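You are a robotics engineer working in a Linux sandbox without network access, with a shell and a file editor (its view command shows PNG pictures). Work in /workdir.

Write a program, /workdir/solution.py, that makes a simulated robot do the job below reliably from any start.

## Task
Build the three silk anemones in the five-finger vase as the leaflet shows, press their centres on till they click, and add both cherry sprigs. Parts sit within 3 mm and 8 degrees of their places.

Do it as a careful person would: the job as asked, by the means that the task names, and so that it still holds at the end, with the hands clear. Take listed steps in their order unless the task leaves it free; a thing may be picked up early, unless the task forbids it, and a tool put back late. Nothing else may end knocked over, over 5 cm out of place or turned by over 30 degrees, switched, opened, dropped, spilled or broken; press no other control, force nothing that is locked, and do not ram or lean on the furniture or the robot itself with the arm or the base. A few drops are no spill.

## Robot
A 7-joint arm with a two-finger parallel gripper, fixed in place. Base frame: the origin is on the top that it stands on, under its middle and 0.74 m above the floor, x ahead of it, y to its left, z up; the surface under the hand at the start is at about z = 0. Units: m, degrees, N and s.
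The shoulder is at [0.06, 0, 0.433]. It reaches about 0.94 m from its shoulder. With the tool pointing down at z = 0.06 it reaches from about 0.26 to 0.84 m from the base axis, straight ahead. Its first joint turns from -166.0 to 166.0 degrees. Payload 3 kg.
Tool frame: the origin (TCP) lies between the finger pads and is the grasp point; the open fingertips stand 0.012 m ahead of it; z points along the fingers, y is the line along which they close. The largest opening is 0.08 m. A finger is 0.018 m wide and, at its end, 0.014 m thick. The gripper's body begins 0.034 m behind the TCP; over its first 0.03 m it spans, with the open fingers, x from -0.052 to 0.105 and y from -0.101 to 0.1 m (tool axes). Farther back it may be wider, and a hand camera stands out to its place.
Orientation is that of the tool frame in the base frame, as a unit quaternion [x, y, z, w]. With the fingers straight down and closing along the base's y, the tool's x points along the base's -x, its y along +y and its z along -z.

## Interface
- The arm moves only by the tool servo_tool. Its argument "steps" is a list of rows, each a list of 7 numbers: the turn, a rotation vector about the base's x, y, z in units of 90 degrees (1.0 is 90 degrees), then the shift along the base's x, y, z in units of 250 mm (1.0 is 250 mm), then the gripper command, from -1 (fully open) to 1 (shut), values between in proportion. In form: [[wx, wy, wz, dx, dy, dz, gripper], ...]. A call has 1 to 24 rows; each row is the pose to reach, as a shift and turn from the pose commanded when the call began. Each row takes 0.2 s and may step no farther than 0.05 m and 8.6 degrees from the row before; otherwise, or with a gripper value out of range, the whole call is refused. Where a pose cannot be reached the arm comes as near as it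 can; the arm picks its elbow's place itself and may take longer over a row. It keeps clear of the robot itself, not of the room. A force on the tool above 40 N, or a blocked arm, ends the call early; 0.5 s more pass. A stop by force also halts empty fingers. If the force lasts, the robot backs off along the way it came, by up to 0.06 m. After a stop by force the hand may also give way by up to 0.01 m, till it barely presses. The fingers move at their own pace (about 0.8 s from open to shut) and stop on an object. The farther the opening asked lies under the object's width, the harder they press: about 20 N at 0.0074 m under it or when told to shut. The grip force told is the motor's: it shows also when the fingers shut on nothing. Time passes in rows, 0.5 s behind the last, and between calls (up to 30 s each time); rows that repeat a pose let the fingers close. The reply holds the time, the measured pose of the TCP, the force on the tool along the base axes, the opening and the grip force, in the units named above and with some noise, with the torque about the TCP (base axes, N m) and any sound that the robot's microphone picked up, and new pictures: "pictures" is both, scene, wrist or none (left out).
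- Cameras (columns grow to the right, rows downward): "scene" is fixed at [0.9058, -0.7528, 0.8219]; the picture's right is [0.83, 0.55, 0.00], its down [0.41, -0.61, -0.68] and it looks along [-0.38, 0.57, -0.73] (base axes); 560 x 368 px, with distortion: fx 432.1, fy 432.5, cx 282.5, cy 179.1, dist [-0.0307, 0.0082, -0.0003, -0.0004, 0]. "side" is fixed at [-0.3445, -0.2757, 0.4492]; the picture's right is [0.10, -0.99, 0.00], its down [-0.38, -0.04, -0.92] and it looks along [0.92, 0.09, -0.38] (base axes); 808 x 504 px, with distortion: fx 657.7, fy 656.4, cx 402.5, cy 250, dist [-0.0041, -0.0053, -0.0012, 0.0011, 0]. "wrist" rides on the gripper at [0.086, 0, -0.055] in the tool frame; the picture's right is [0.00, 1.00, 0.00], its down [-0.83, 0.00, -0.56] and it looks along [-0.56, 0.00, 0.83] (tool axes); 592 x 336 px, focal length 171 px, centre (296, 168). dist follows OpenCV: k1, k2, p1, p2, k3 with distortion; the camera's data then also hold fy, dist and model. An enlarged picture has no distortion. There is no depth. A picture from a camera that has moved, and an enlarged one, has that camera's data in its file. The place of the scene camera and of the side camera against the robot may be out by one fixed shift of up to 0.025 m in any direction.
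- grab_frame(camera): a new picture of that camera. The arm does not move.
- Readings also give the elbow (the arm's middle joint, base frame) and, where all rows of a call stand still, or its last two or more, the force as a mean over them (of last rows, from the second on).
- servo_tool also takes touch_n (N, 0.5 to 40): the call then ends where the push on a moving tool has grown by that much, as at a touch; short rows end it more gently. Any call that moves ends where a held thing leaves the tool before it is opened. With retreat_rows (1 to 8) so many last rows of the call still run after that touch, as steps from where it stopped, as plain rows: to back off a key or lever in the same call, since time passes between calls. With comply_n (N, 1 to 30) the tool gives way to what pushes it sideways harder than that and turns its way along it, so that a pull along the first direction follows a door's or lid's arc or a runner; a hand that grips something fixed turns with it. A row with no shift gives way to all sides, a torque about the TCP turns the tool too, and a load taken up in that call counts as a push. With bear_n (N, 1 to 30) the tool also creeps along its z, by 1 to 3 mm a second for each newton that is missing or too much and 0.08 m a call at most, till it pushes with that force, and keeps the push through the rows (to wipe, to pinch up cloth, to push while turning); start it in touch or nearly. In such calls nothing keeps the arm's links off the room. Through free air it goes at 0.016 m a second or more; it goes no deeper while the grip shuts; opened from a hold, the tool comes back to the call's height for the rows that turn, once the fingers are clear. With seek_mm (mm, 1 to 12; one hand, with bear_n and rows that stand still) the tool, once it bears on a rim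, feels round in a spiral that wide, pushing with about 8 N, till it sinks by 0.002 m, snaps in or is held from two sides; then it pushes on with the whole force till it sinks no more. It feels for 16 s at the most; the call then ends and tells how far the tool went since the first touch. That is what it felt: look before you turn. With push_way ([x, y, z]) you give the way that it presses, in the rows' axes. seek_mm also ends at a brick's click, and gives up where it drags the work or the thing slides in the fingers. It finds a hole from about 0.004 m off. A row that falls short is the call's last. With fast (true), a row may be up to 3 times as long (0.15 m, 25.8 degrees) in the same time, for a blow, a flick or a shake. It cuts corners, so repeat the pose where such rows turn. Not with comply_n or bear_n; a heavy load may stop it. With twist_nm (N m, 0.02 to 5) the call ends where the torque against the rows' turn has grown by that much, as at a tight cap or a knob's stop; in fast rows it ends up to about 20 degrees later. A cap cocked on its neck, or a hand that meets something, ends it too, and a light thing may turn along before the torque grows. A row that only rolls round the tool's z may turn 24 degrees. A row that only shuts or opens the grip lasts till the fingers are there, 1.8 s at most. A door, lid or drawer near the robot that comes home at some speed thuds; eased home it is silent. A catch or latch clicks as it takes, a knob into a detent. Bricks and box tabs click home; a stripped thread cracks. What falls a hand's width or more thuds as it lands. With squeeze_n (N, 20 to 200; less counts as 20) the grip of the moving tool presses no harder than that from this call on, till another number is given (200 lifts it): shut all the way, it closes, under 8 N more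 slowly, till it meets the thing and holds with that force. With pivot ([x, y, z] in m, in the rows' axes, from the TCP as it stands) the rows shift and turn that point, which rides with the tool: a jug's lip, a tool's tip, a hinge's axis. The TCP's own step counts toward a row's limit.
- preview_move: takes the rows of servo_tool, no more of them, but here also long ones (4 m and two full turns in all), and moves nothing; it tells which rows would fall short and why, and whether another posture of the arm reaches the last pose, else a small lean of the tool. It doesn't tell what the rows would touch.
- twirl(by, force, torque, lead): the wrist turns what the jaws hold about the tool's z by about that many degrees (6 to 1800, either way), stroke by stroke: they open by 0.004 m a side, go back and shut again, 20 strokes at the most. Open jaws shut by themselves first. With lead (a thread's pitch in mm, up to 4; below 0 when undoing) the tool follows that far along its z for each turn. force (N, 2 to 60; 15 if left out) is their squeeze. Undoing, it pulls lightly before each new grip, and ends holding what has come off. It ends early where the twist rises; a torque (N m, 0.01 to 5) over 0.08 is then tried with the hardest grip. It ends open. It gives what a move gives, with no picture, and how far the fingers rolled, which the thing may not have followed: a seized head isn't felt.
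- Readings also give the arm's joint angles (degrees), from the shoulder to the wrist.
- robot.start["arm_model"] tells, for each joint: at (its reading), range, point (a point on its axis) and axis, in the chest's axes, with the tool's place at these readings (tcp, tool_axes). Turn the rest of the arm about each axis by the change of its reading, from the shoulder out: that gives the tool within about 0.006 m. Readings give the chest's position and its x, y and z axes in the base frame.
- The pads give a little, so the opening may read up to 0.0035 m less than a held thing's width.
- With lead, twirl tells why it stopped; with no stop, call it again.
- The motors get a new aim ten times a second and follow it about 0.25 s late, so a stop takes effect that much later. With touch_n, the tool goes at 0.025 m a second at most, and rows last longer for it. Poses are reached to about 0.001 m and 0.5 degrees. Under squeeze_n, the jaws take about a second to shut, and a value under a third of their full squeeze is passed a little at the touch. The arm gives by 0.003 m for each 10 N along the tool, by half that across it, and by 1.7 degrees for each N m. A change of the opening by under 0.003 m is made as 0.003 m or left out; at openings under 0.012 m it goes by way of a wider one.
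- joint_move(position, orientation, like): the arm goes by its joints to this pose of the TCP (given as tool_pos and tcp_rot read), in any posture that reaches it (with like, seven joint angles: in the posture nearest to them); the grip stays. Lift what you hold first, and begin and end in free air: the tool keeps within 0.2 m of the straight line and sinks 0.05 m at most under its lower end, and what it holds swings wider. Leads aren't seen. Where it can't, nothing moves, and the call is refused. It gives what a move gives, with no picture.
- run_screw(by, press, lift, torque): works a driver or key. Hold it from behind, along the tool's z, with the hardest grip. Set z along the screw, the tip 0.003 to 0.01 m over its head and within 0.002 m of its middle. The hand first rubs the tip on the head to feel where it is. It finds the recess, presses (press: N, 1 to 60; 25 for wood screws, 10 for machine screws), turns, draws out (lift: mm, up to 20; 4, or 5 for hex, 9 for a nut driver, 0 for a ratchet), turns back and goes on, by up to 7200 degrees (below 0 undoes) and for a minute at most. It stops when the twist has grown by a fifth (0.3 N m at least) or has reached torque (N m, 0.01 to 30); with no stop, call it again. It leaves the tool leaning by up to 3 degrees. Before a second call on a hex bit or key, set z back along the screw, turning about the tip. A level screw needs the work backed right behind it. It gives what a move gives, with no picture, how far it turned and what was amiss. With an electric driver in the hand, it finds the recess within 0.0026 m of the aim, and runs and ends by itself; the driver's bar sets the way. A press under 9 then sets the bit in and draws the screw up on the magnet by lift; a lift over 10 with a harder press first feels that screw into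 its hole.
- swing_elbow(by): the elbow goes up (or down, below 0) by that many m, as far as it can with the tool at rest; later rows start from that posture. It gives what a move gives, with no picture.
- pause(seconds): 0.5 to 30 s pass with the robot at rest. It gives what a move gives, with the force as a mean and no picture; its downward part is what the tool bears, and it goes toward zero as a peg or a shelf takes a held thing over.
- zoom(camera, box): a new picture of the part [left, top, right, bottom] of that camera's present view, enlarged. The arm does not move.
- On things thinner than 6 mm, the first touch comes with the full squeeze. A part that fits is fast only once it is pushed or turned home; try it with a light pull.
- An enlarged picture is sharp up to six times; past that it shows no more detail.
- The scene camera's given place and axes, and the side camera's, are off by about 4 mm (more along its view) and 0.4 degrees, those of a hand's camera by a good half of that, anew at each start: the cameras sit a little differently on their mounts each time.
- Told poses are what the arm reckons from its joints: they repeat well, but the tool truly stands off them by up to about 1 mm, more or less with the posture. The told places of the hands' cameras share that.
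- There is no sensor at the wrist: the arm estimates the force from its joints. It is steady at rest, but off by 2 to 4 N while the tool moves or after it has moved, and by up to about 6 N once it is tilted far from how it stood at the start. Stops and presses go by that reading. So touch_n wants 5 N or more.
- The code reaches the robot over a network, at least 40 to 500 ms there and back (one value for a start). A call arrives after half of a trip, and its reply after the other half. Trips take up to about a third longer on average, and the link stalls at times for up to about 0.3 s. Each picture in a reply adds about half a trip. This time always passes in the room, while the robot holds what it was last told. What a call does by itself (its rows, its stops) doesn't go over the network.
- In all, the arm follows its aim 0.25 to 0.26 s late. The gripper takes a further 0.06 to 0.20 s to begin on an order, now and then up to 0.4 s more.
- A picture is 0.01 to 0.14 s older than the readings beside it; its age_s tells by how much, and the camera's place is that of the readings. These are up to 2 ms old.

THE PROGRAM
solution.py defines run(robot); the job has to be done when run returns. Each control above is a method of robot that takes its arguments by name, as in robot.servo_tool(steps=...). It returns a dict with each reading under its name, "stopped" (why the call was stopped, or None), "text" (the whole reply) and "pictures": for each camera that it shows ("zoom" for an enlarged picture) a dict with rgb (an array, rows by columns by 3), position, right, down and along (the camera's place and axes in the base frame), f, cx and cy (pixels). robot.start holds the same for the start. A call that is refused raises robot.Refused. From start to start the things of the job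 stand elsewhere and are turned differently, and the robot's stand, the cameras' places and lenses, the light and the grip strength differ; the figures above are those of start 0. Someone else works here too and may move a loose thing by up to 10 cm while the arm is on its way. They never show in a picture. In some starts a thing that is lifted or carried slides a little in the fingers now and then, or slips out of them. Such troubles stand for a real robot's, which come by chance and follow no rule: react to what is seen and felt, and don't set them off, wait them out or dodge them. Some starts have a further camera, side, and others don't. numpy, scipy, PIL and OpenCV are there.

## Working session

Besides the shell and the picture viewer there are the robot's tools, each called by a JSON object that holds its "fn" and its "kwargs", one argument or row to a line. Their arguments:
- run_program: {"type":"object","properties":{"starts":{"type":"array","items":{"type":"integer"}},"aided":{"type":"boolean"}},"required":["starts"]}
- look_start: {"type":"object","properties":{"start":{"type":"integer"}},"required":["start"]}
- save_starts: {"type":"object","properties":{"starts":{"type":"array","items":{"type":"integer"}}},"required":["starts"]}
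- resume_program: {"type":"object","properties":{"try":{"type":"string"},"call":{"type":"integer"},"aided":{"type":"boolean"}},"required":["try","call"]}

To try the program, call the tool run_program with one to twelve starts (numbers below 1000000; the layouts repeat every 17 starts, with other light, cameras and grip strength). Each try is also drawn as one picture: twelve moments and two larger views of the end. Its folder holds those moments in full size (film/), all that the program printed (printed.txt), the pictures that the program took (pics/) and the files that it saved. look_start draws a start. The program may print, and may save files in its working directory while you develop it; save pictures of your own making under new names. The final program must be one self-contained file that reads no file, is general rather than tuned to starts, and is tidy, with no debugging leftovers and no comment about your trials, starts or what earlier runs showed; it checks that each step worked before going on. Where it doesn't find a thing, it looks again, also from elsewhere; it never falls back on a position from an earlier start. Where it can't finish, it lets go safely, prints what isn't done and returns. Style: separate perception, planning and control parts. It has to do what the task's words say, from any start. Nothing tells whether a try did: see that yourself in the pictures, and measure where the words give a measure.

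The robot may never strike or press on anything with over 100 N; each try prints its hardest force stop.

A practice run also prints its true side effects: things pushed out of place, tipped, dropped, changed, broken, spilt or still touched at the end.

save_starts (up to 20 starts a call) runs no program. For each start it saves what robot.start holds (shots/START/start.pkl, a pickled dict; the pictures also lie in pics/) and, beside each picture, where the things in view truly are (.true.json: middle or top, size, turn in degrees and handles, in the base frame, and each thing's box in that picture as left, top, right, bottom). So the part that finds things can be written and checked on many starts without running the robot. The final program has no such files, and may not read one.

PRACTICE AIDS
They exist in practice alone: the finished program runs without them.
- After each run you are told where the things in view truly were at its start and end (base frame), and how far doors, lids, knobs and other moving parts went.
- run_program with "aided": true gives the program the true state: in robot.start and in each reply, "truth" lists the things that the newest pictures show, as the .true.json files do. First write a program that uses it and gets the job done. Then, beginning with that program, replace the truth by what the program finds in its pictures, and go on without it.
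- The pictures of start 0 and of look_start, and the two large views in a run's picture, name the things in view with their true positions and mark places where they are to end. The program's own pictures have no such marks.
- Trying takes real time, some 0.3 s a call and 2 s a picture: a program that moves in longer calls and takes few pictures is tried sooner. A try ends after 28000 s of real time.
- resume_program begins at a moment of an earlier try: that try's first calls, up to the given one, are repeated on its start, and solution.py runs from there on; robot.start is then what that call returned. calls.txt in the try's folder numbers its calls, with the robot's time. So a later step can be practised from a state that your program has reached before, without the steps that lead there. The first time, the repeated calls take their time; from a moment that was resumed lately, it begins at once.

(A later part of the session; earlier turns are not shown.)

```bash
cd /workdir && cat dev/src/20_pictures.py dev/src/22_survey.py
```

```text
# ======================================================================================
# Perception: pictures and colours
# ======================================================================================

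# For each colour, the margins by which the tones a and b lie inside its bounds.
COLOURS = {
    "table": lambda a, b: [(a - 0.075) / 0.05, (b + 0.24) / 0.08, (0.16 - b) / 0.1, (a + b + 0.05) / 0.07],
    "red": lambda a, b: [(-0.5 - a) / 0.3, (b + 0.38) / 0.1, (0.2 - b) / 0.08],
    "blue": lambda a, b: [(b - 0.24) / 0.16, (a + 0.08) / 0.1],
    "green": lambda a, b: [(-0.25 - b) / 0.12, (a - 0.06) / 0.08],
    "pink": lambda a, b: [(-0.2 - a) / 0.15, (b - 0.04) / 0.08],
    "wood": lambda a, b: [(-0.04 - a) / 0.08, (-0.3 - b) / 0.1],
    "plain": lambda a, b: [(0.075 - a) / 0.05, (a + 0.3) / 0.08, (b + 0.38) / 0.08, (0.26 - b) / 0.08],
}


class Picture:
    """A picture with its camera. Pixel coordinates have the first pixel's middle at (0.5, 0.5)."""

    def __init__(self, data, error=None, tool=None, opening=None):
        self.data, self.tool, self.opening = data, tool, opening
        self.rgb = np.asarray(data["rgb"])
        self.size = np.array(self.rgb.shape[1::-1], float)
        self.focal = np.array([data["f"], data.get("fy", data["f"])], float)
        self.centre = np.array([data["cx"], data["cy"]], float)
        self.dist = data.get("dist")
        self._colours = {}
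        u, _, v = np.linalg.svd(np.stack([data["right"], data["down"], data["along"]], 1))
        self.told = Pose(np.array(data["position"], float), u @ v)
        self.correct(np.zeros(6) if error is None else error)

    def correct(self, error):
        """Apply the camera's mounting error: a shift and a turn in its own axes."""
        self.error, self.eye, self.R = error, self.told.to_base(error[:3]), self.told.R @ turn(error[3:])
        return self

    def project(self, points):
        local = (np.asarray(points) - self.eye) @ self.R
        xy = local[..., :2] / np.maximum(local[..., 2:], 1e-4)
        if self.dist is not None:
            k1, k2, p1, p2, k3 = self.dist
            x, y = np.moveaxis(np.clip(xy, -1.6, 1.6), -1, 0)
            r2 = x * x + y * y
            xy = xy * (1 + r2 * (k1 + r2 * (k2 + r2 * k3)))[..., None] + np.stack(
                [2 * p1 * x * y + p2 * (r2 + 2 * x * x), p1 * (r2 + 2 * y * y) + 2 * p2 * x * y], -1)
        return self.centre + self.focal * xy

    def rays(self, uv):
        xy = (np.asarray(uv) - self.centre) / self.focal
        return unit(np.concatenate([xy, np.ones_like(xy[..., :1])], -1) @ self.R.T)

    def on_plane(self, uv, point, normal=UP):
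        rays = self.rays(uv)
        return self.eye + rays * (((point - self.eye) @ normal) / (rays @ normal))[..., None]

    def inside(self, uv, border=1.0):
        return np.all((uv > border) & (uv < self.size - border), -1)

    def scale(self, point):
        """Pixels for a metre at this point."""
        return self.focal[0] / max((point - self.eye) @ self.R[:, 2], 1e-3)

    def sample(self, image, uv):
        """Values of an image of this picture's size at many places."""
        flat = np.clip(np.reshape(uv, (-1, 2)) - 0.5, -9, 9000).astype(np.float32)
        count, width = len(flat), 512
        flat = np.resize(flat, (-(-max(count, 1) // width), width, 2))
        values = cv2.remap(image, flat, None, cv2.INTER_LINEAR, borderMode=cv2.BORDER_REPLICATE)
        return values.reshape((-1,) + image.shape[2:])[:count].reshape(np.shape(uv)[:-1] + image.shape[2:])

    def behind_hand(self, points, grow=0.0006):
        """Which points the robot's own fingers or hand cover in this picture."""
        hidden = np.zeros(np.shape(points)[:-1], bool)
        if self.tool is None:
            return hidden
        eye = self.tool.to_tool(self.eye)
        way = self.tool.to_tool(points) - eye
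        way = np.where(np.abs(way) < 1e-9, 1e-9, way)
        for low, high in hand_boxes(self.opening)[:7]:
            a, b = (low - grow - eye) / way, (high + grow - eye) / way
            enter, leave = np.minimum(a, b).max(-1), np.maximum(a, b).min(-1)
            hidden |= (enter < leave) & (enter > 0) & (enter < 1)
        return hidden

    @cached_property
    def smooth(self):
        return cv2.GaussianBlur(self.rgb.astype(np.float32), (0, 0), 0.7)

    @cached_property
    def tones(self):
        """Log of green over red, of blue over green and of the brightest channel; the table's
        teal, where enough of it shows, takes out the camera's colour cast."""
        logs = np.log(self.smooth + 4)
        a, b = logs[..., 1] - logs[..., 0], logs[..., 2] - logs[..., 1]
        teal = (a > 0.05) & (b > -0.22) & (b < 0.14) & (a + b > -0.04)
        if teal.mean() > 0.04:
            a = a - np.clip(np.median(a[teal]) - 0.22, -0.07, 0.07)
            b = b - np.clip(np.median(b[teal]) + 0.05, -0.05, 0.05)
        return np.dstack([a, b, logs.max(2)]).astype(np.float32)

    def colour(self, name):
        """1 where the picture clearly has this colour, 0 where it clearly has not."""
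        if name not in self._colours:
            margins = COLOURS[name](self.tones[..., 0], self.tones[..., 1])
            self._colours[name] = np.clip(0.5 + np.minimum.reduce(margins) / 2, 0, 1).astype(np.float32)
        return self._colours[name]

    def colour_at(self, name, points, unseen=np.nan):
        uv = self.project(points)
        return np.where(self.inside(uv), self.sample(self.colour(name), uv), unseen)


@dataclass
class Grid:
    """Square cells over the table's plane; rows run along y and columns along x."""
    low: np.ndarray
    high: np.ndarray
    cell: float

    def points(self, height=0.0):
        x, y = np.meshgrid(*(np.arange(a, b, self.cell) for a, b in zip(self.low, self.high)))
        return np.dstack([x, y, np.full_like(x, height)])

    def place(self, column_row):
        xy = self.low + np.asarray(column_row) * self.cell
        return np.concatenate([xy, np.zeros_like(xy[..., :1])], -1)

    def index(self, points):
        return (np.asarray(points)[..., :2] - self.low) / self.cell


@dataclass
class Table:
    middle: np.ndarray
    along: np.ndarray
    half: np.ndarray

    @property
    def across(self):
        return np.cross(UP, self.along)

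    def place(self, along, across):
        return self.middle + np.multiply.outer(along, self.along) + np.multiply.outer(across, self.across)

    def local(self, points):
        return (points - self.middle) @ np.stack([self.along, self.across], 1)

    def room(self, points):
        """Distance from the nearest edge, below 0 off the table."""
        return (self.half - np.abs(self.local(points))).min(-1)

    def grid(self, cell):
        corners = self.place(self.half[0] * np.array([1, 1, -1, -1]), self.half[1] * np.array([1, -1, 1, -1]))
        return Grid(corners[:, :2].min(0), corners[:, :2].max(0), cell)


def find_table(pictures):
    """The rectangle round the largest patch of the table's colour in the plane z = 0."""
    grid = Grid(np.array([-1.0, -1.4]), np.array([1.6, 1.4]), 0.005)
    points = grid.points()
    seen = np.zeros(points.shape[:2], bool)
    for picture in pictures:
        seen |= picture.colour_at("table", points, 0.0) > 0.8
    labels, count = ndimage.label(ndimage.binary_opening(seen, iterations=2))
    if count == 0:
        return None
    sizes = np.bincount(labels.ravel())[1:]
    cells = np.argwhere(np.isin(labels, 1 + np.flatnonzero(sizes > 0.2 * sizes.max())))[:, ::-1]
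    hull = grid.place(cv2.convexHull(cells.astype(np.int32))[:, 0].astype(float))
    outline = grid.place(cv2.approxPolyDP(cv2.convexHull(cells.astype(np.int32)), 2.5, True)[:, 0].astype(float))
    edges = np.roll(outline, -1, 0) - outline
    along = unit(edges[np.linalg.norm(edges, axis=1).argmax()])
    local = hull @ np.stack([along, np.cross(UP, along)], 1)
    middle, half = (local.max(0) + local.min(0)) / 2, np.ptp(local, axis=0) / 2
    table = Table(middle[0] * along + middle[1] * np.cross(UP, along), along, half)
    return table if half[0] >= half[1] else Table(table.middle, table.across, half[::-1])


# ======================================================================================
# Perception: finding the things in pictures from above
# ======================================================================================

def solid_share(pictures, points, colours):
    """Above 0 where no picture shows bare table, by the share of them that show these colours."""
    bare = np.array([picture.colour_at("table", points) for picture in pictures])
    share = np.array([sum(picture.colour_at(name, points) for name in colours) for picture in pictures])
    views = np.isfinite(bare).sum(0)
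    return (1 - np.nan_to_num(bare).max(0)) * np.minimum(np.nansum(share, 0) / np.maximum(views, 1) * 1.5, 1)


def patch(low, high, weight):
    """Points that fill a rectangle, with weights that sum to the given one."""
    points = sheet(np.array([*low, 0.0]), [high[0] - low[0], 0, 0], [0, high[1] - low[1], 0], 0.004)
    return balls(points, weight / len(points))


def bar_pattern(length, width, squareness):
    """Weighted points that score 1 on a lone bar of this size."""
    points = patch((-length / 2 - 0.016, -width / 2 - 0.016), (length / 2 + 0.016, width / 2 + 0.016), 1)[:, :3]

    def within(grow):
        return np.sum(np.abs(points[:, :2] / [length / 2 + grow, width / 2 + grow]) ** squareness, 1) < 1
    inner, band = within(0), within(0.016) & ~within(0)
    return balls(points, inner / inner.sum() - band / band.sum())[inner | band]


def match_pattern(evidence, grid, pattern, yaws):
    """Where the weighted points score most on the map: (score, middle, yaw)."""
    evidence = evidence.astype(np.float32)
    reach = int(np.linalg.norm(pattern[:, :2], axis=1).max() / grid.cell) + 2
    best = (-np.inf, None, None)
    for yaw in yaws:
        cells = np.rint(Fixture(np.zeros(3), yaw).place(pattern[:, :3])[:, :2] / grid.cell).astype(int) + reach
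        kernel = np.zeros((2 * reach + 1,) * 2, np.float32)
        np.add.at(kernel, (cells[:, 1], cells[:, 0]), pattern[:, 3])
        _, score, _, cell = cv2.minMaxLoc(cv2.filter2D(evidence, -1, kernel, borderType=cv2.BORDER_CONSTANT))
        best = max(best, (score, grid.place(np.array(cell, float)), yaw), key=lambda found: found[0])
    smooth = cv2.GaussianBlur(evidence, (0, 0), 1.0)

    def loss(x):
        cells = grid.index(Fixture(best[1] + [x[0], x[1], 0], best[2] + 10 * x[2]).place(pattern[:, :3]))
        return -ndimage.map_coordinates(smooth, cells.T[::-1], order=1) @ pattern[:, 3]
    x = minimize(loss, np.zeros(3), method="Nelder-Mead",
                 options={"initial_simplex": np.eye(4, 3) * 0.003, "xatol": 2e-4, "fatol": 1e-3}).x
    return best[0], best[1] + [x[0], x[1], 0], best[2] + 10 * x[2]


def find_vase(pictures, table):
    grid = table.grid(0.004)
    points = grid.points(0.03)
    evidence = solid_share(pictures, points, ["plain"]) * (table.room(points) > 0)
    score, middle, yaw = match_pattern(evidence, grid, bar_pattern(*Vase.SIZE, 2.8), np.radians(range(0, 180, 4)))
    return Vase(middle, yaw) if score > 0.5 else None


def find_rack(pictures, table, vase):
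    grid = table.grid(0.004)
    points = grid.points(Rack.HEIGHT - 0.004)
    evidence = solid_share(pictures, points, ["wood", "green", "pink"]) * (table.room(points) > 0.01)
    if vase is not None:
        evidence *= np.any(np.abs(vase.local(points)[..., :2]) > np.multiply(Vase.SIZE, 0.45), -1)
    score, middle, yaw = match_pattern(evidence, grid, bar_pattern(*Rack.SIZE, 12), np.radians(range(0, 180, 3)))
    return Rack(middle, yaw) if score > 0.45 else None


def find_leaflet(pictures, table):
    grid = table.grid(0.005)
    points = grid.points(0.002)
    evidence = solid_share(pictures, points, ["plain"]) * (table.room(points) > 0)
    evidence *= box_gaps(np.array([STAND]) + [[-0.04], [0.04]], points + UP * 0.08) > 0
    evidence -= np.max([picture.colour_at("table", points, 0.0) for picture in pictures], 0)
    half = Leaflet.WIDTH / 2
    pattern = np.vstack([patch((-half, 0.002), (half, 0.15), 0.5), patch((-half, 0.002), (half, 0.016), 0.5),
                         patch((-half, -0.02), (half, -0.002), -0.7),
                         patch((-half - 0.03, -0.01), (-half - 0.002, 0.06), -0.15),
                         patch((half + 0.002, -0.01), (half + 0.03, 0.06), -0.15)])
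    score, middle, yaw = match_pattern(evidence, grid, pattern, np.radians(range(0, 360, 3)))
    return Leaflet(middle, yaw) if score > 1.2 else None


def rod_evidence(pictures, spot, colour, low, high):
    """How surely the colour runs along the spot's axis between two heights, in each picture."""
    shares = []
    for picture in pictures:
        points = spot.at(np.linspace(low, high, 8))
        side = unit(np.cross(spot.axis, points[0] - picture.eye))
        values = picture.colour_at(colour, points[:, None] + np.linspace(-0.005, 0.005, 7)[:, None] * side)
        if np.isfinite(values).all() and angle_between(picture.eye - points[0], spot.axis) > 12:
            shares.append(values.max(1).mean())
    return float(np.percentile(shares, 30)) if shares else 0.0


def find_racked(pictures, rack):
    """The stems and sprigs that stand in the rack."""
    holes = [rack.hole(index) for index in range(len(Rack.HOLES))]
    pink, green, tall = (np.array([rod_evidence(pictures, hole, *test) for hole in holes])
                         for test in (("pink", 0.082, 0.108), ("green", 0.05, 0.1), ("green", 0.118, 0.14)))
    sprigs = [i for i in np.argsort(green - pink)[:2] if pink[i] > 0.45]
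    stems = [i for i in np.argsort(-tall) if i not in sprigs and green[i] > 0.4][:3]
    kinds = {i: LONG_STEM if i == stems[0] and tall[i] > 0.4 else SHORT_STEM for i in stems}
    return [Part(kinds.get(i, SPRIG), "green" if i in kinds else "pink", holes[i], Rack.HEIGHT - Rack.FLOOR)
            for i in stems + sprigs]


@dataclass
class Blob:
    """A patch of one colour with table round it, measured on the table."""
    colour: str
    middle: np.ndarray
    length: float
    width: float
    slant: float


def blobs_in(picture, table, blockers):
    masks = {name: picture.colour(name) > 0.5 for name in ("red", "blue", "green")}
    hubs = ndimage.binary_dilation(ndimage.binary_fill_holes(masks["red"] | masks["blue"] | masks["green"]))
    masks["plain"] = (picture.colour("plain") > 0.5) & ~hubs
    found = []
    for colour, mask in masks.items():
        mask = ndimage.binary_opening(mask, np.ones((2, 2))).astype(np.uint8)
        for contour in cv2.findContours(mask, cv2.RETR_EXTERNAL, cv2.CHAIN_APPROX_NONE)[0]:
            uv = contour[:, 0] + 0.5
            if len(uv) < 10 or not picture.inside(uv, 2).all() or np.any(picture.rays(uv)[:, 2] > -0.4):
                continue
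            outline = picture.on_plane(uv, UP * (0.014 if colour in ("red", "blue") else 0.011))
            (x, y), sides, _ = cv2.minAreaRect((outline[:, :2] * 1000).astype(np.float32))
            middle = np.array([x / 1000, y / 1000, 0.0])
            width, length = np.sort(sides) / 1000 + 1 / picture.scale(middle)
            if table.room(middle) < 0 or not 0.009 < width <= length < 0.085:
                continue
            if hidden_by(blockers, picture.eye, outline[::3]).mean() > 0.45 or picture.behind_hand(outline).any():
                continue
            around = outline + unit((outline - middle) * [1, 1, 0]) * 0.007
            if np.mean(picture.colour_at("table", around, 0.0) > 0.3) < 0.5:
                continue
            if colour == "plain":
                inner = picture.sample(picture.tones, (uv + uv.mean(0)) / 2)[:, 2]
                outer = picture.sample(picture.tones, picture.project(around))[:, 2]
                darker = np.median(outer) - np.median(inner)
                name = "dark" if darker > (0.1 if length < 0.035 else 0.6) else "white"
            else:
                name = colour
            found.append(Blob(name, middle, length, width, angle_between(picture.eye - middle, UP)))
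    return found


def kind_of(blob):
    size = blob.width if blob.slant > 25 else (blob.width + blob.length) / 2
    if blob.length > 1.7 * blob.width + 0.006:
        return None
    if blob.colour == "dark":
        return CENTRE if 0.01 < size < 0.027 else None
    if blob.colour == "green":
        return CALYX if 0.018 < size < 0.036 else None
    return None if size < 0.033 else SMALL_RING if size < 0.0515 else LARGE_RING


def find_loose(pictures, table, blockers):
    """The small parts that lie on the table, the best seen first."""
    groups = []
    for blob in sorted((blob for picture in pictures for blob in blobs_in(picture, table, blockers) if kind_of(blob)),
                       key=lambda blob: blob.slant):
        group = next((group for group in groups if group[0].colour == blob.colour
                      and np.linalg.norm(group[0].middle - blob.middle) < 0.016), None)
        group.append(blob) if group else groups.append([blob])
    parts = []
    for group in sorted(groups, key=len, reverse=True):
        weights = np.array([np.cos(np.radians(blob.slant)) ** 6 for blob in group])
        middle = weights @ [blob.middle for blob in group] / weights.sum()
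        bare = [picture.colour_at("table", circle(middle + UP * 0.008, UP, 0.004, 8)).mean() > 0.8
                for picture in pictures]
        kinds = [kind_of(blob) for blob in group]
        kind = max(kinds, key=lambda kind: weights[[other is kind for other in kinds]].sum())
        if sum(bare) < len(group):
            parts.append(Part(kind, group[0].colour, Spot(middle, UP)))
    return parts
```

```bash
cd /workdir && cat dev/src/24_fit.py dev/src/26_parts.py
```

```text
# ======================================================================================
# Perception: fitting known shapes to the edges in close pictures
# ======================================================================================

SURE = 0.42    # the share of a shape's edges that a picture has to bear out


@dataclass
class Edge:
    """Points on one edge of a thing, in the base frame, with their outward normals in a picture."""
    points: np.ndarray
    normals: np.ndarray
    colour: str = None       # what lies inside it
    darker: bool = False     # whether the inside has to be darker than the outside
    weight: float = 1.0      # the share it has in the fit
    rough: bool = False      # only good for finding the thing, not for measuring it

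    def only(self, keep):
        return replace(self, points=self.points[keep], normals=self.normals[keep],
                       weight=self.weight * np.mean(keep) if len(keep) else 0.0)


def loop_edge(picture, points, **traits):
    uv = picture.project(points)
    normals = unit((np.roll(uv, -1, 0) - np.roll(uv, 1, 0))[:, ::-1] * [1, -1])
    return Edge(points, normals * np.sign(np.sum(normals * (uv - uv.mean(0)))), **traits)


def circle_edge(picture, spot, height, radius, count=40, **traits):
    return loop_edge(picture, circle(spot.at(height), spot.axis, radius, count), **traits)


def outline_edge(picture, spot, outline, count=56, **traits):
    """The silhouette of a convex round shape."""
    points = np.vstack([circle(spot.at(height), spot.axis, radius, 60) for height, radius in outline])
    uv = picture.project(points)
    hull = cv2.convexHull(uv.astype(np.float32), returnPoints=False)[:, 0]
    hull = np.append(hull, hull[0])
    run = np.append(0, np.cumsum(np.linalg.norm(np.diff(uv[hull], axis=0), axis=1)))
    even = np.linspace(0, run[-1], count, endpoint=False)
    return loop_edge(picture, np.stack([np.interp(even, run, points[hull, i]) for i in range(3)], 1), **traits)


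def covered(picture, points, spot, outline, grow=0.0004):
    """Which points appear inside the silhouette of a convex round shape."""
    shape = np.vstack([circle(spot.at(height), spot.axis, radius + grow, 24) for height, radius in outline])
    hull = cv2.convexHull(picture.project(shape).astype(np.float32))
    return np.array([cv2.pointPolygonTest(hull, (float(u), float(v)), False) > 0
                     for u, v in picture.project(points)], bool)


def seen_through(picture, points, spot, height, radius):
    """Which points are seen through a round opening above them."""
    way = picture.eye - points
    middle = spot.at(height)
    crossing = points + way * ((middle - points) @ spot.axis / (way @ spot.axis))[:, None]
    return np.linalg.norm(crossing - middle, axis=1) < radius


def hidden_by(spheres, eye, points):
    """Which points lie behind any of the spheres."""
    if not len(spheres) or not len(points):
        return np.zeros(len(points), bool)
    way, rel = points - eye, spheres[:, :3] - eye
    length = np.linalg.norm(way, axis=1)[:, None]
    along = way @ rel.T / length
    return np.any((np.sum(rel * rel, 1) - along ** 2 < spheres[:, 3] ** 2) & (along < length) & (along > 0), 1)


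def contrast(picture, image, uv, normals, span, darker):
    """Strength, 0 to 1, of the step in colour across each place."""
    inner, outer = picture.sample(image, uv - span * normals), picture.sample(image, uv + span * normals)
    step = (outer - inner) / (inner + outer + 16).mean(-1, keepdims=True) * 2
    size = np.maximum(step.mean(-1), 0) if darker else np.sqrt(np.mean(step * step, -1))
    return size * size / (size * size + 0.012)


def best_shift(picture, edges, radius):
    """The shift in pixels, within a radius, at which the edges match the picture best."""
    step = max(radius / 14, 0.8)
    shifts = np.mgrid[-14:15, -14:15].reshape(2, -1).T * step
    shifts = shifts[np.linalg.norm(shifts, axis=1) <= radius]
    image = cv2.GaussianBlur(picture.smooth, (0, 0), 0.45 * step)
    score = -0.06 * np.sum(shifts ** 2, 1) / radius ** 2 * sum(edge.weight for edge in edges)
    for edge in edges:
        uv = picture.project(edge.points) + shifts[:, None]
        span = (3.0 if edge.rough else 1.1) * step + 0.5
        strength = contrast(picture, image, uv, edge.normals, span, edge.darker)
        if edge.colour:
            inner, outer = (picture.sample(picture.colour(edge.colour), uv + side * (span + 1) * edge.normals)
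                            for side in (-1, 1))
            strength *= (0.2 + 0.8 * inner) * (1 - 0.5 * outer)
        score += edge.weight * (strength * picture.inside(uv)).mean(1)
    return shifts[score.argmax()]


def nearest_steps(picture, edge, radius):
    """Where the edge lies in the picture, looking along each normal, and how strong it is there."""
    uv = picture.project(edge.points)
    offsets = np.arange(-radius - 1.5, radius + 1.6, 0.5)
    profile = picture.sample(picture.smooth, uv[:, None] + offsets[:, None] * edge.normals[:, None])
    step = profile[:, 4:] - profile[:, :-4]
    size = np.maximum(step.mean(-1), 0) if edge.darker else np.linalg.norm(step, axis=-1)
    offsets = offsets[2:-2]
    best = 1 + (size * np.exp(-0.5 * (offsets / radius) ** 2))[:, 1:-1].argmax(1)
    before, peak, after = (size[np.arange(len(uv)), best + i] for i in (-1, 0, 1))
    nudge = 0.5 * (before - after) / np.minimum(before - 2 * peak + after, -1e-6)
    found = uv + (offsets[best] + 0.5 * np.clip(nudge, -1.5, 1.5))[:, None] * edge.normals
    strength = contrast(picture, picture.smooth, found, edge.normals, 1.5, edge.darker) * (np.abs(nudge) < 1.5)
    if edge.colour:
        strength *= 0.15 + 0.85 * picture.sample(picture.colour(edge.colour), found - 2.5 * edge.normals)
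    return found, strength


class Fit:
    """Moves a shape, within what is known of it beforehand, till its edges lie on the pictures'.

    edges_of(picture, move) gives the edges of the shape after the rigid move (a Pose). The shape
    may shift along and turn about the axes of `frame` by about `spread` (three lengths, three
    angles in degrees); with camera_spread the hand camera's mounting error is fitted as well.
    """

    def __init__(self, edges_of, pictures, frame, spread, camera_spread=np.zeros(6), blockers=()):
        self.edges_of, self.pictures, self.frame, self.blockers = edges_of, pictures, frame, blockers
        self.spread = np.concatenate([spread, camera_spread]) * np.tile(np.repeat([1, np.pi / 180], 3), 2)
        self.first_error = pictures[0].error
        self.x = np.zeros(12)
        self.support = self.visible = 0.0

    @property
    def move(self):
        return self._move(self.x)

    @property
    def camera_error(self):
        return self.first_error + (self.x * self.spread)[6:]

    def _move(self, x):
        shift, spin = (x * self.spread)[:6].reshape(2, 3) @ self.frame.R.T
        R = turn(spin)
        return Pose(self.frame.p + shift - R @ self.frame.p, R)

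    def _edges(self, picture):
        whole = self.edges_of(picture, self.move)
        edges = [edge.only(picture.inside(picture.project(edge.points), 3) & ~picture.behind_hand(edge.points)
                           & ~hidden_by(self.blockers, picture.eye, edge.points)) for edge in whole]
        return [edge for edge in edges if len(edge.points) > 2]

    def _solve(self, matches, tolerance):
        """Matches: picture, points, places found, normals, weights. Returns the misses in pixels."""
        unmoved = [self.move.to_tool(match[1]) for match in matches]
        weights = np.concatenate([match[4] for match in matches])

        def misses(x):
            move = self._move(x)
            if self.spread[6:].any():
                for picture in self.pictures:
                    picture.correct(self.first_error + (x * self.spread)[6:])
            return np.concatenate([np.sum((picture.project(move.to_base(points)) - found) * normals, 1)
                                   for points, (picture, _, found, normals, _) in zip(unmoved, matches)])
        miss = misses(self.x)
        slope = np.stack([(misses(self.x + 1e-3 * nudge) - miss) / 1e-3 if spread else 0 * miss
                          for nudge, spread in zip(np.eye(12), self.spread)], 1)
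        change = np.zeros(12)
        for _ in range(6):
            trust = weights * 24 / (1 + ((miss + slope @ change) / tolerance) ** 2) / tolerance ** 2
            change = -np.linalg.solve(slope.T @ (trust[:, None] * slope) + np.eye(12), slope.T @ (trust * miss) + self.x)
        self.x = self.x + change
        return misses(self.x)

    def search(self, radius):
        """Coarse step: shift the edges as a whole, by up to this many metres."""
        matches = []
        for picture in self.pictures:
            edges = self._edges(picture)
            if edges:
                points = np.vstack([edge.points for edge in edges])
                pixels = max(radius * picture.scale(points.mean(0)), 3.0)
                found = picture.project(points) + best_shift(picture, edges, pixels)
                matches += [(picture, points, found, np.broadcast_to(way, found.shape),
                             np.full(len(points), (pixels / 14 + 1) ** -2 * pixels ** 2 / len(points)))
                            for way in np.eye(2)]
        if matches:
            self._solve(matches, pixels)
        return self

    def refine(self, radii=(4.0, 2.5, 2.0)):
        """Fine steps: draw each edge point to the nearest step in colour."""
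        for radius in radii:
            matches, whole = [], 0.0
            for picture in self.pictures:
                for edge in self._edges(picture):
                    if not edge.rough:
                        found, strength = nearest_steps(picture, edge, radius)
                        matches.append((picture, edge.points, found, edge.normals,
                                        strength * edge.weight / len(found)))
                        whole += edge.weight
            if not matches:
                self.support = self.visible = 0.0
                break
            miss = self._solve(matches, radius / 3)
            self.support = np.concatenate([match[4] for match in matches]) @ (np.abs(miss) < 1.3) / whole
            self.visible = whole / len(self.pictures)
        return self

    def run(self, radius):
        return self.search(radius).search(radius / 4).refine()


def mouth_edges(picture, mouth, empty=True):
    edges = [circle_edge(picture, mouth, 0.0, Vase.RIM_RADIUS, 32, weight=0.4)]
    if empty:
        bore = circle_edge(picture, mouth, -Vase.FUNNEL_DEPTH, Vase.BORE_RADIUS, 24, darker=True, weight=0.6)
        edges.append(bore.only(seen_through(picture, bore.points, mouth, 0.0, Vase.FUNNEL_RADIUS)))
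    return edges


def fit_vase(vase, pictures, radius, camera_spread=np.zeros(6), filled=(), blockers=()):
    """The vase as the pictures show it, and the fit."""
    def edges_of(picture, move):
        return [edge for tube in range(5)
                for edge in mouth_edges(picture, vase.mouth(tube).in_base(move), tube not in filled)]
    spread = [radius, radius, 0, 0, 0, 300 * radius]
    fit = Fit(edges_of, pictures, Pose(vase.middle, np.eye(3)), spread, camera_spread, blockers).run(radius)
    fit.refine()
    return Vase(fit.move.to_base(vase.middle), vase.yaw + rotvec_of(fit.move.R)[2]), fit


def rod_edges(picture, spot, pieces, low, **traits):
    """The silhouette of convex pieces on one axis, from a height up; each piece has a weight."""
    edges = []
    for outline, weight in pieces:
        if outline[-1][0] > low + 0.002:
            cut = ((low, outline[0][1]),) + outline[1:] if outline[0][0] < low else outline
            edge = outline_edge(picture, spot, cut, **traits)
            keep = (edge.points - spot.foot) @ spot.axis > (low + 0.0005 if low else -1)
            for other, _ in pieces:
                if other is not outline and other[-1][0] > low + 0.002:
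                    keep &= ~covered(picture, edge.points, spot, other)
            edges.append(replace(edge.only(keep), weight=weight))
    return edges


def foot_edge(picture, kind, spot):
    """The end of a rod, as far as it shows past the rod's wider top."""
    top, traits = (kind.outline[2:], {"darker": True}) if kind is SPRIG else (kind.outline[1:], {"colour": "green"})
    edge = circle_edge(picture, spot, 0.0005, SHAFT_RADIUS, 36, **traits)
    down = unit(picture.project(spot.foot) - picture.project(spot.at(0.01)))
    edge = replace(edge.only(edge.normals @ down > 0.4), weight=0.4)
    return edge.only(~covered(picture, edge.points, spot, top) & ~picture.behind_hand(edge.points))


def foot_shows(picture, kind, spot):
    edge = foot_edge(picture, kind, spot)
    if edge.weight < 0.2 or not picture.inside(picture.project(edge.points), 3).all():
        return False
    found, strength = nearest_steps(picture, edge, 1.5)
    if edge.colour:
        strength *= 1 - picture.sample(picture.colour(edge.colour), found + 4 * edge.normals)
    return strength.mean() > 0.45


def part_edges(picture, part, spot):
    """The edges of a part that stands at this spot."""
    kind = part.kind
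    foot = [foot_edge(picture, kind, spot)] if kind in RODS and not part.sunk else []
    if kind in STEMS:
        shaft, collar, pin = ((0, SHAFT_RADIUS), kind.outline[1]), kind.outline[1:4], kind.outline[4:]
        return foot + rod_edges(picture, spot, [(shaft, 0.35), (collar, 0.3), (pin, 0.35)], part.sunk, colour="green")
    if kind is SPRIG:
        head = outline_edge(picture, spot, kind.outline[2:], colour="pink", weight=0.3, rough=True)
        shaft = rod_edges(picture, spot, [(((0, 0.0037), (0.066, SHAFT_RADIUS)), 1.0)], part.sunk, darker=True)[0]
        shaft = shaft.only(~covered(picture, shaft.points, spot, kind.outline[2:], 0.003))
        return foot + [head, replace(shaft, weight=0.7)]
    if kind is CENTRE:
        return [outline_edge(picture, spot, kind.outline, darker=True)]
    hole = circle_edge(picture, spot, kind.rise, HOLE_RADIUS, 24, darker=True, weight=0.4)
    if kind is CALYX:
        return [circle_edge(picture, spot, kind.rise, 0.0135, 64, colour="green", weight=0.6), hole]
    hub = circle_edge(picture, spot, kind.rise, HUB_RADIUS, 48, weight=0.6)
    petals = outline_edge(picture, spot, [(height - 0.001, radius - 0.001) for height, radius in kind.outline[1:]],
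                          colour=part.colour if part.colour in COLOURS else "plain", weight=0.6, rough=True)
    return [petals] + [edge.only(seen_through(picture, edge.points, spot, kind.height - 0.001, kind.radius - 0.001))
                       for edge in (hub, hole)]


def fit_part(part, pictures, frame, spread, radius, blockers=()):
    """Where the pictures show the part, and the fit."""
    fit = Fit(lambda picture, move: part_edges(picture, part, part.spot.in_base(move)),
              pictures, frame, spread, blockers=blockers).run(radius)
    return part.spot.in_base(fit.move), fit


def blossoms_show(picture, spot):
    """Whether a sprig's head shows at this spot; from above it hides the shaft."""
    return np.mean(picture.colour_at("pink", circle(spot.at(0.1), spot.axis, 0.006, 16), 0.0)) > 0.4


def turned(spot, point, rotvec):
    R = turn(rotvec)
    return spot.in_base(Pose(point - R @ point, R))


def fit_swung(part, picture, roll, swing, spread, radius):
    """Fit a held part, beginning with it turned between the fingers by these degrees."""
    tool = picture.tool
    start = turned(part.spot, tool.p, tool.R @ np.radians([roll, swing, 0]))
    fit = Fit(lambda picture, move: part_edges(picture, part, start.in_base(move)), [picture], tool, spread)
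    fit.search(radius).refine((9, 7, 6, 5, 4, 3, 2.5, 2))
    return start.in_base(fit.move), fit


def fit_held_rod(part, picture):
    """The nearest swing at which the rod's foot shows; where none does, its top has to tell."""
    first = fit_part(part, [picture], picture.tool, [0.001, 0.0007, 0.001, 1.5, 2, 0], 0.005)
    swung = (fit_swung(part, picture, 0, side * swing, [0.002, 0.002, 0.004, 3, 3, 0], 0.004)
             for swing in range(0, 28, 3) for side in (1, -1))
    return next(((spot, fit) for spot, fit in chain([first], swung)
                 if fit.support > SURE and foot_shows(picture, part.kind, spot)), first)


def fit_held(part, picture):
    """Where the part sits in the fingers; it may have slid or swung since it was last seen."""
    if part.kind in RODS:
        return fit_held_rod(part, picture)
    spot, best = fit_part(part, [picture], picture.tool, [0.002, 0.0007, 0.001, 1.5, 4, 0], 0.005)
    score = best.support * best.visible + 0.06
    for roll, swing in [(roll, swing) for swing in (0, -16, 16, -32, 32) for roll in (0, -12, 12)]:
        if best.support > 0.75:
            break
        other, fit = fit_swung(part, picture, roll, swing, [0.005, 0.002, 0.005, 12, 12, 0], 0.012)
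        if fit.support * fit.visible - 0.002 * abs(swing) > score:
            spot, best, score = other, fit, fit.support * fit.visible - 0.002 * abs(swing)
    return spot, best


def fit_mouth(mouth, pictures, radius, blockers=()):
    fit = Fit(lambda picture, move: mouth_edges(picture, mouth.in_base(move)), pictures,
              Pose(mouth.foot, np.eye(3)), [radius / 2, radius / 2, 0.0002, 0, 0, 0], blockers=blockers).run(radius)
    return mouth.in_base(fit.move), fit


def fit_pin(stack, pictures, radius, blockers=()):
    """Where the stem stands, seen by its pin and by the topmost of the parts on it."""
    stem, top = stack[0], stack[-1]

    def edges_of(picture, move):
        spot = stem.spot.in_base(move)
        if top is stem:
            return part_edges(picture, stem, spot)
        pin = stem.kind.outline[4:]
        low = (top.spot.at(top.kind.rise) - stem.spot.foot) @ stem.spot.axis
        edges = rod_edges(picture, spot, [(pin, 1.0)], low, colour="green")
        return edges + [replace(edge, weight=edge.weight * 0.5).only(~covered(picture, edge.points, spot, pin))
                        for edge in part_edges(picture, top, top.spot.in_base(move))]
    frame = Pose(stem.spot.at(stem.sunk), frame_about(stem.spot.axis))
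    fit = Fit(edges_of, pictures, frame, [radius / 4, radius / 4, 0.0003, 0.7, 0.7, 0], blockers=blockers).run(radius)
    return stem.spot.in_base(fit.move), fit


def fit_on_pin(part, stem, pictures, blockers=()):
    """How high and how level a part sits on a pin."""
    def edges_of(picture, move):
        return [edge.only(~covered(picture, edge.points, stem.spot, stem.kind.outline[4:]) | (part.kind is CENTRE))
                for edge in part_edges(picture, part, part.spot.in_base(move))]
    frame = Pose(part.spot.foot, frame_about(stem.spot.axis))
    fit = Fit(edges_of, pictures, frame, [0.0003, 0.0003, 0.005, 5, 5, 0], blockers=blockers).run(0.008)
    return part.spot.in_base(fit.move), fit


# ======================================================================================
# Perception: what is known of the room
# ======================================================================================

@dataclass
class Scene:
    table: Table
    vase: Vase = None
    rack: Rack = None
    leaflet: Leaflet = None
    loose: list = field(default_factory=list)
    stacks: list = field(default_factory=lambda: [[] for _ in range(5)])   # what each tube holds, from below

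    @property
    def parts(self):
        return self.loose + [part for stack in self.stacks for part in stack]

    def spheres(self, without=()):
        things = [thing for thing in [self.vase, self.rack, self.leaflet] + self.parts
                  if thing is not None and not any(thing is other for other in without)]
        return np.vstack([robot_stand()] + [thing.spheres() for thing in things])

    def walls(self):
        """The room's walls run along the table behind the leaflet and past the end it stands at."""
        table = self.table
        along, across = np.sign(table.local(self.leaflet.middle + self.leaflet.across * Leaflet.DEPTH))
        plate = np.array(STAND)[CORNERS, np.arange(3)]
        end = max(table.half[0] + 0.07, (along * table.local(plate)[:, 0]).max() + 0.03)
        return [(table.place(0.0, across * table.half[1]), -across * table.across),
                (table.place(along * end, 0.0), -along * table.along)]

    def seat(self, tube, kind):
        """Where the next part of this tube belongs."""
        stack = self.stacks[tube]
        if not stack:
            mouth = self.vase.mouth(tube)
            return Spot(mouth.at(-Vase.DEPTH), mouth.axis)
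        stem = stack[0]
        below = sum(part.kind.rise + part.kind.play for part in stack)
        return Spot(stem.spot.at(stem.kind.height - PIN_LENGTH + below + kind.play), stem.spot.axis)

    def move_stack(self, tube, move):
        for part in self.stacks[tube]:
            part.spot = part.spot.in_base(move)

    def move_vase(self, vase):
        spin = turn(UP * ((vase.yaw - self.vase.yaw + np.pi / 2) % np.pi - np.pi / 2))
        move = Pose(vase.middle - spin @ self.vase.middle, spin)
        self.vase = Vase(vase.middle, self.vase.yaw + rotvec_of(spin)[2])
        for tube in range(5):
            self.move_stack(tube, move)
```

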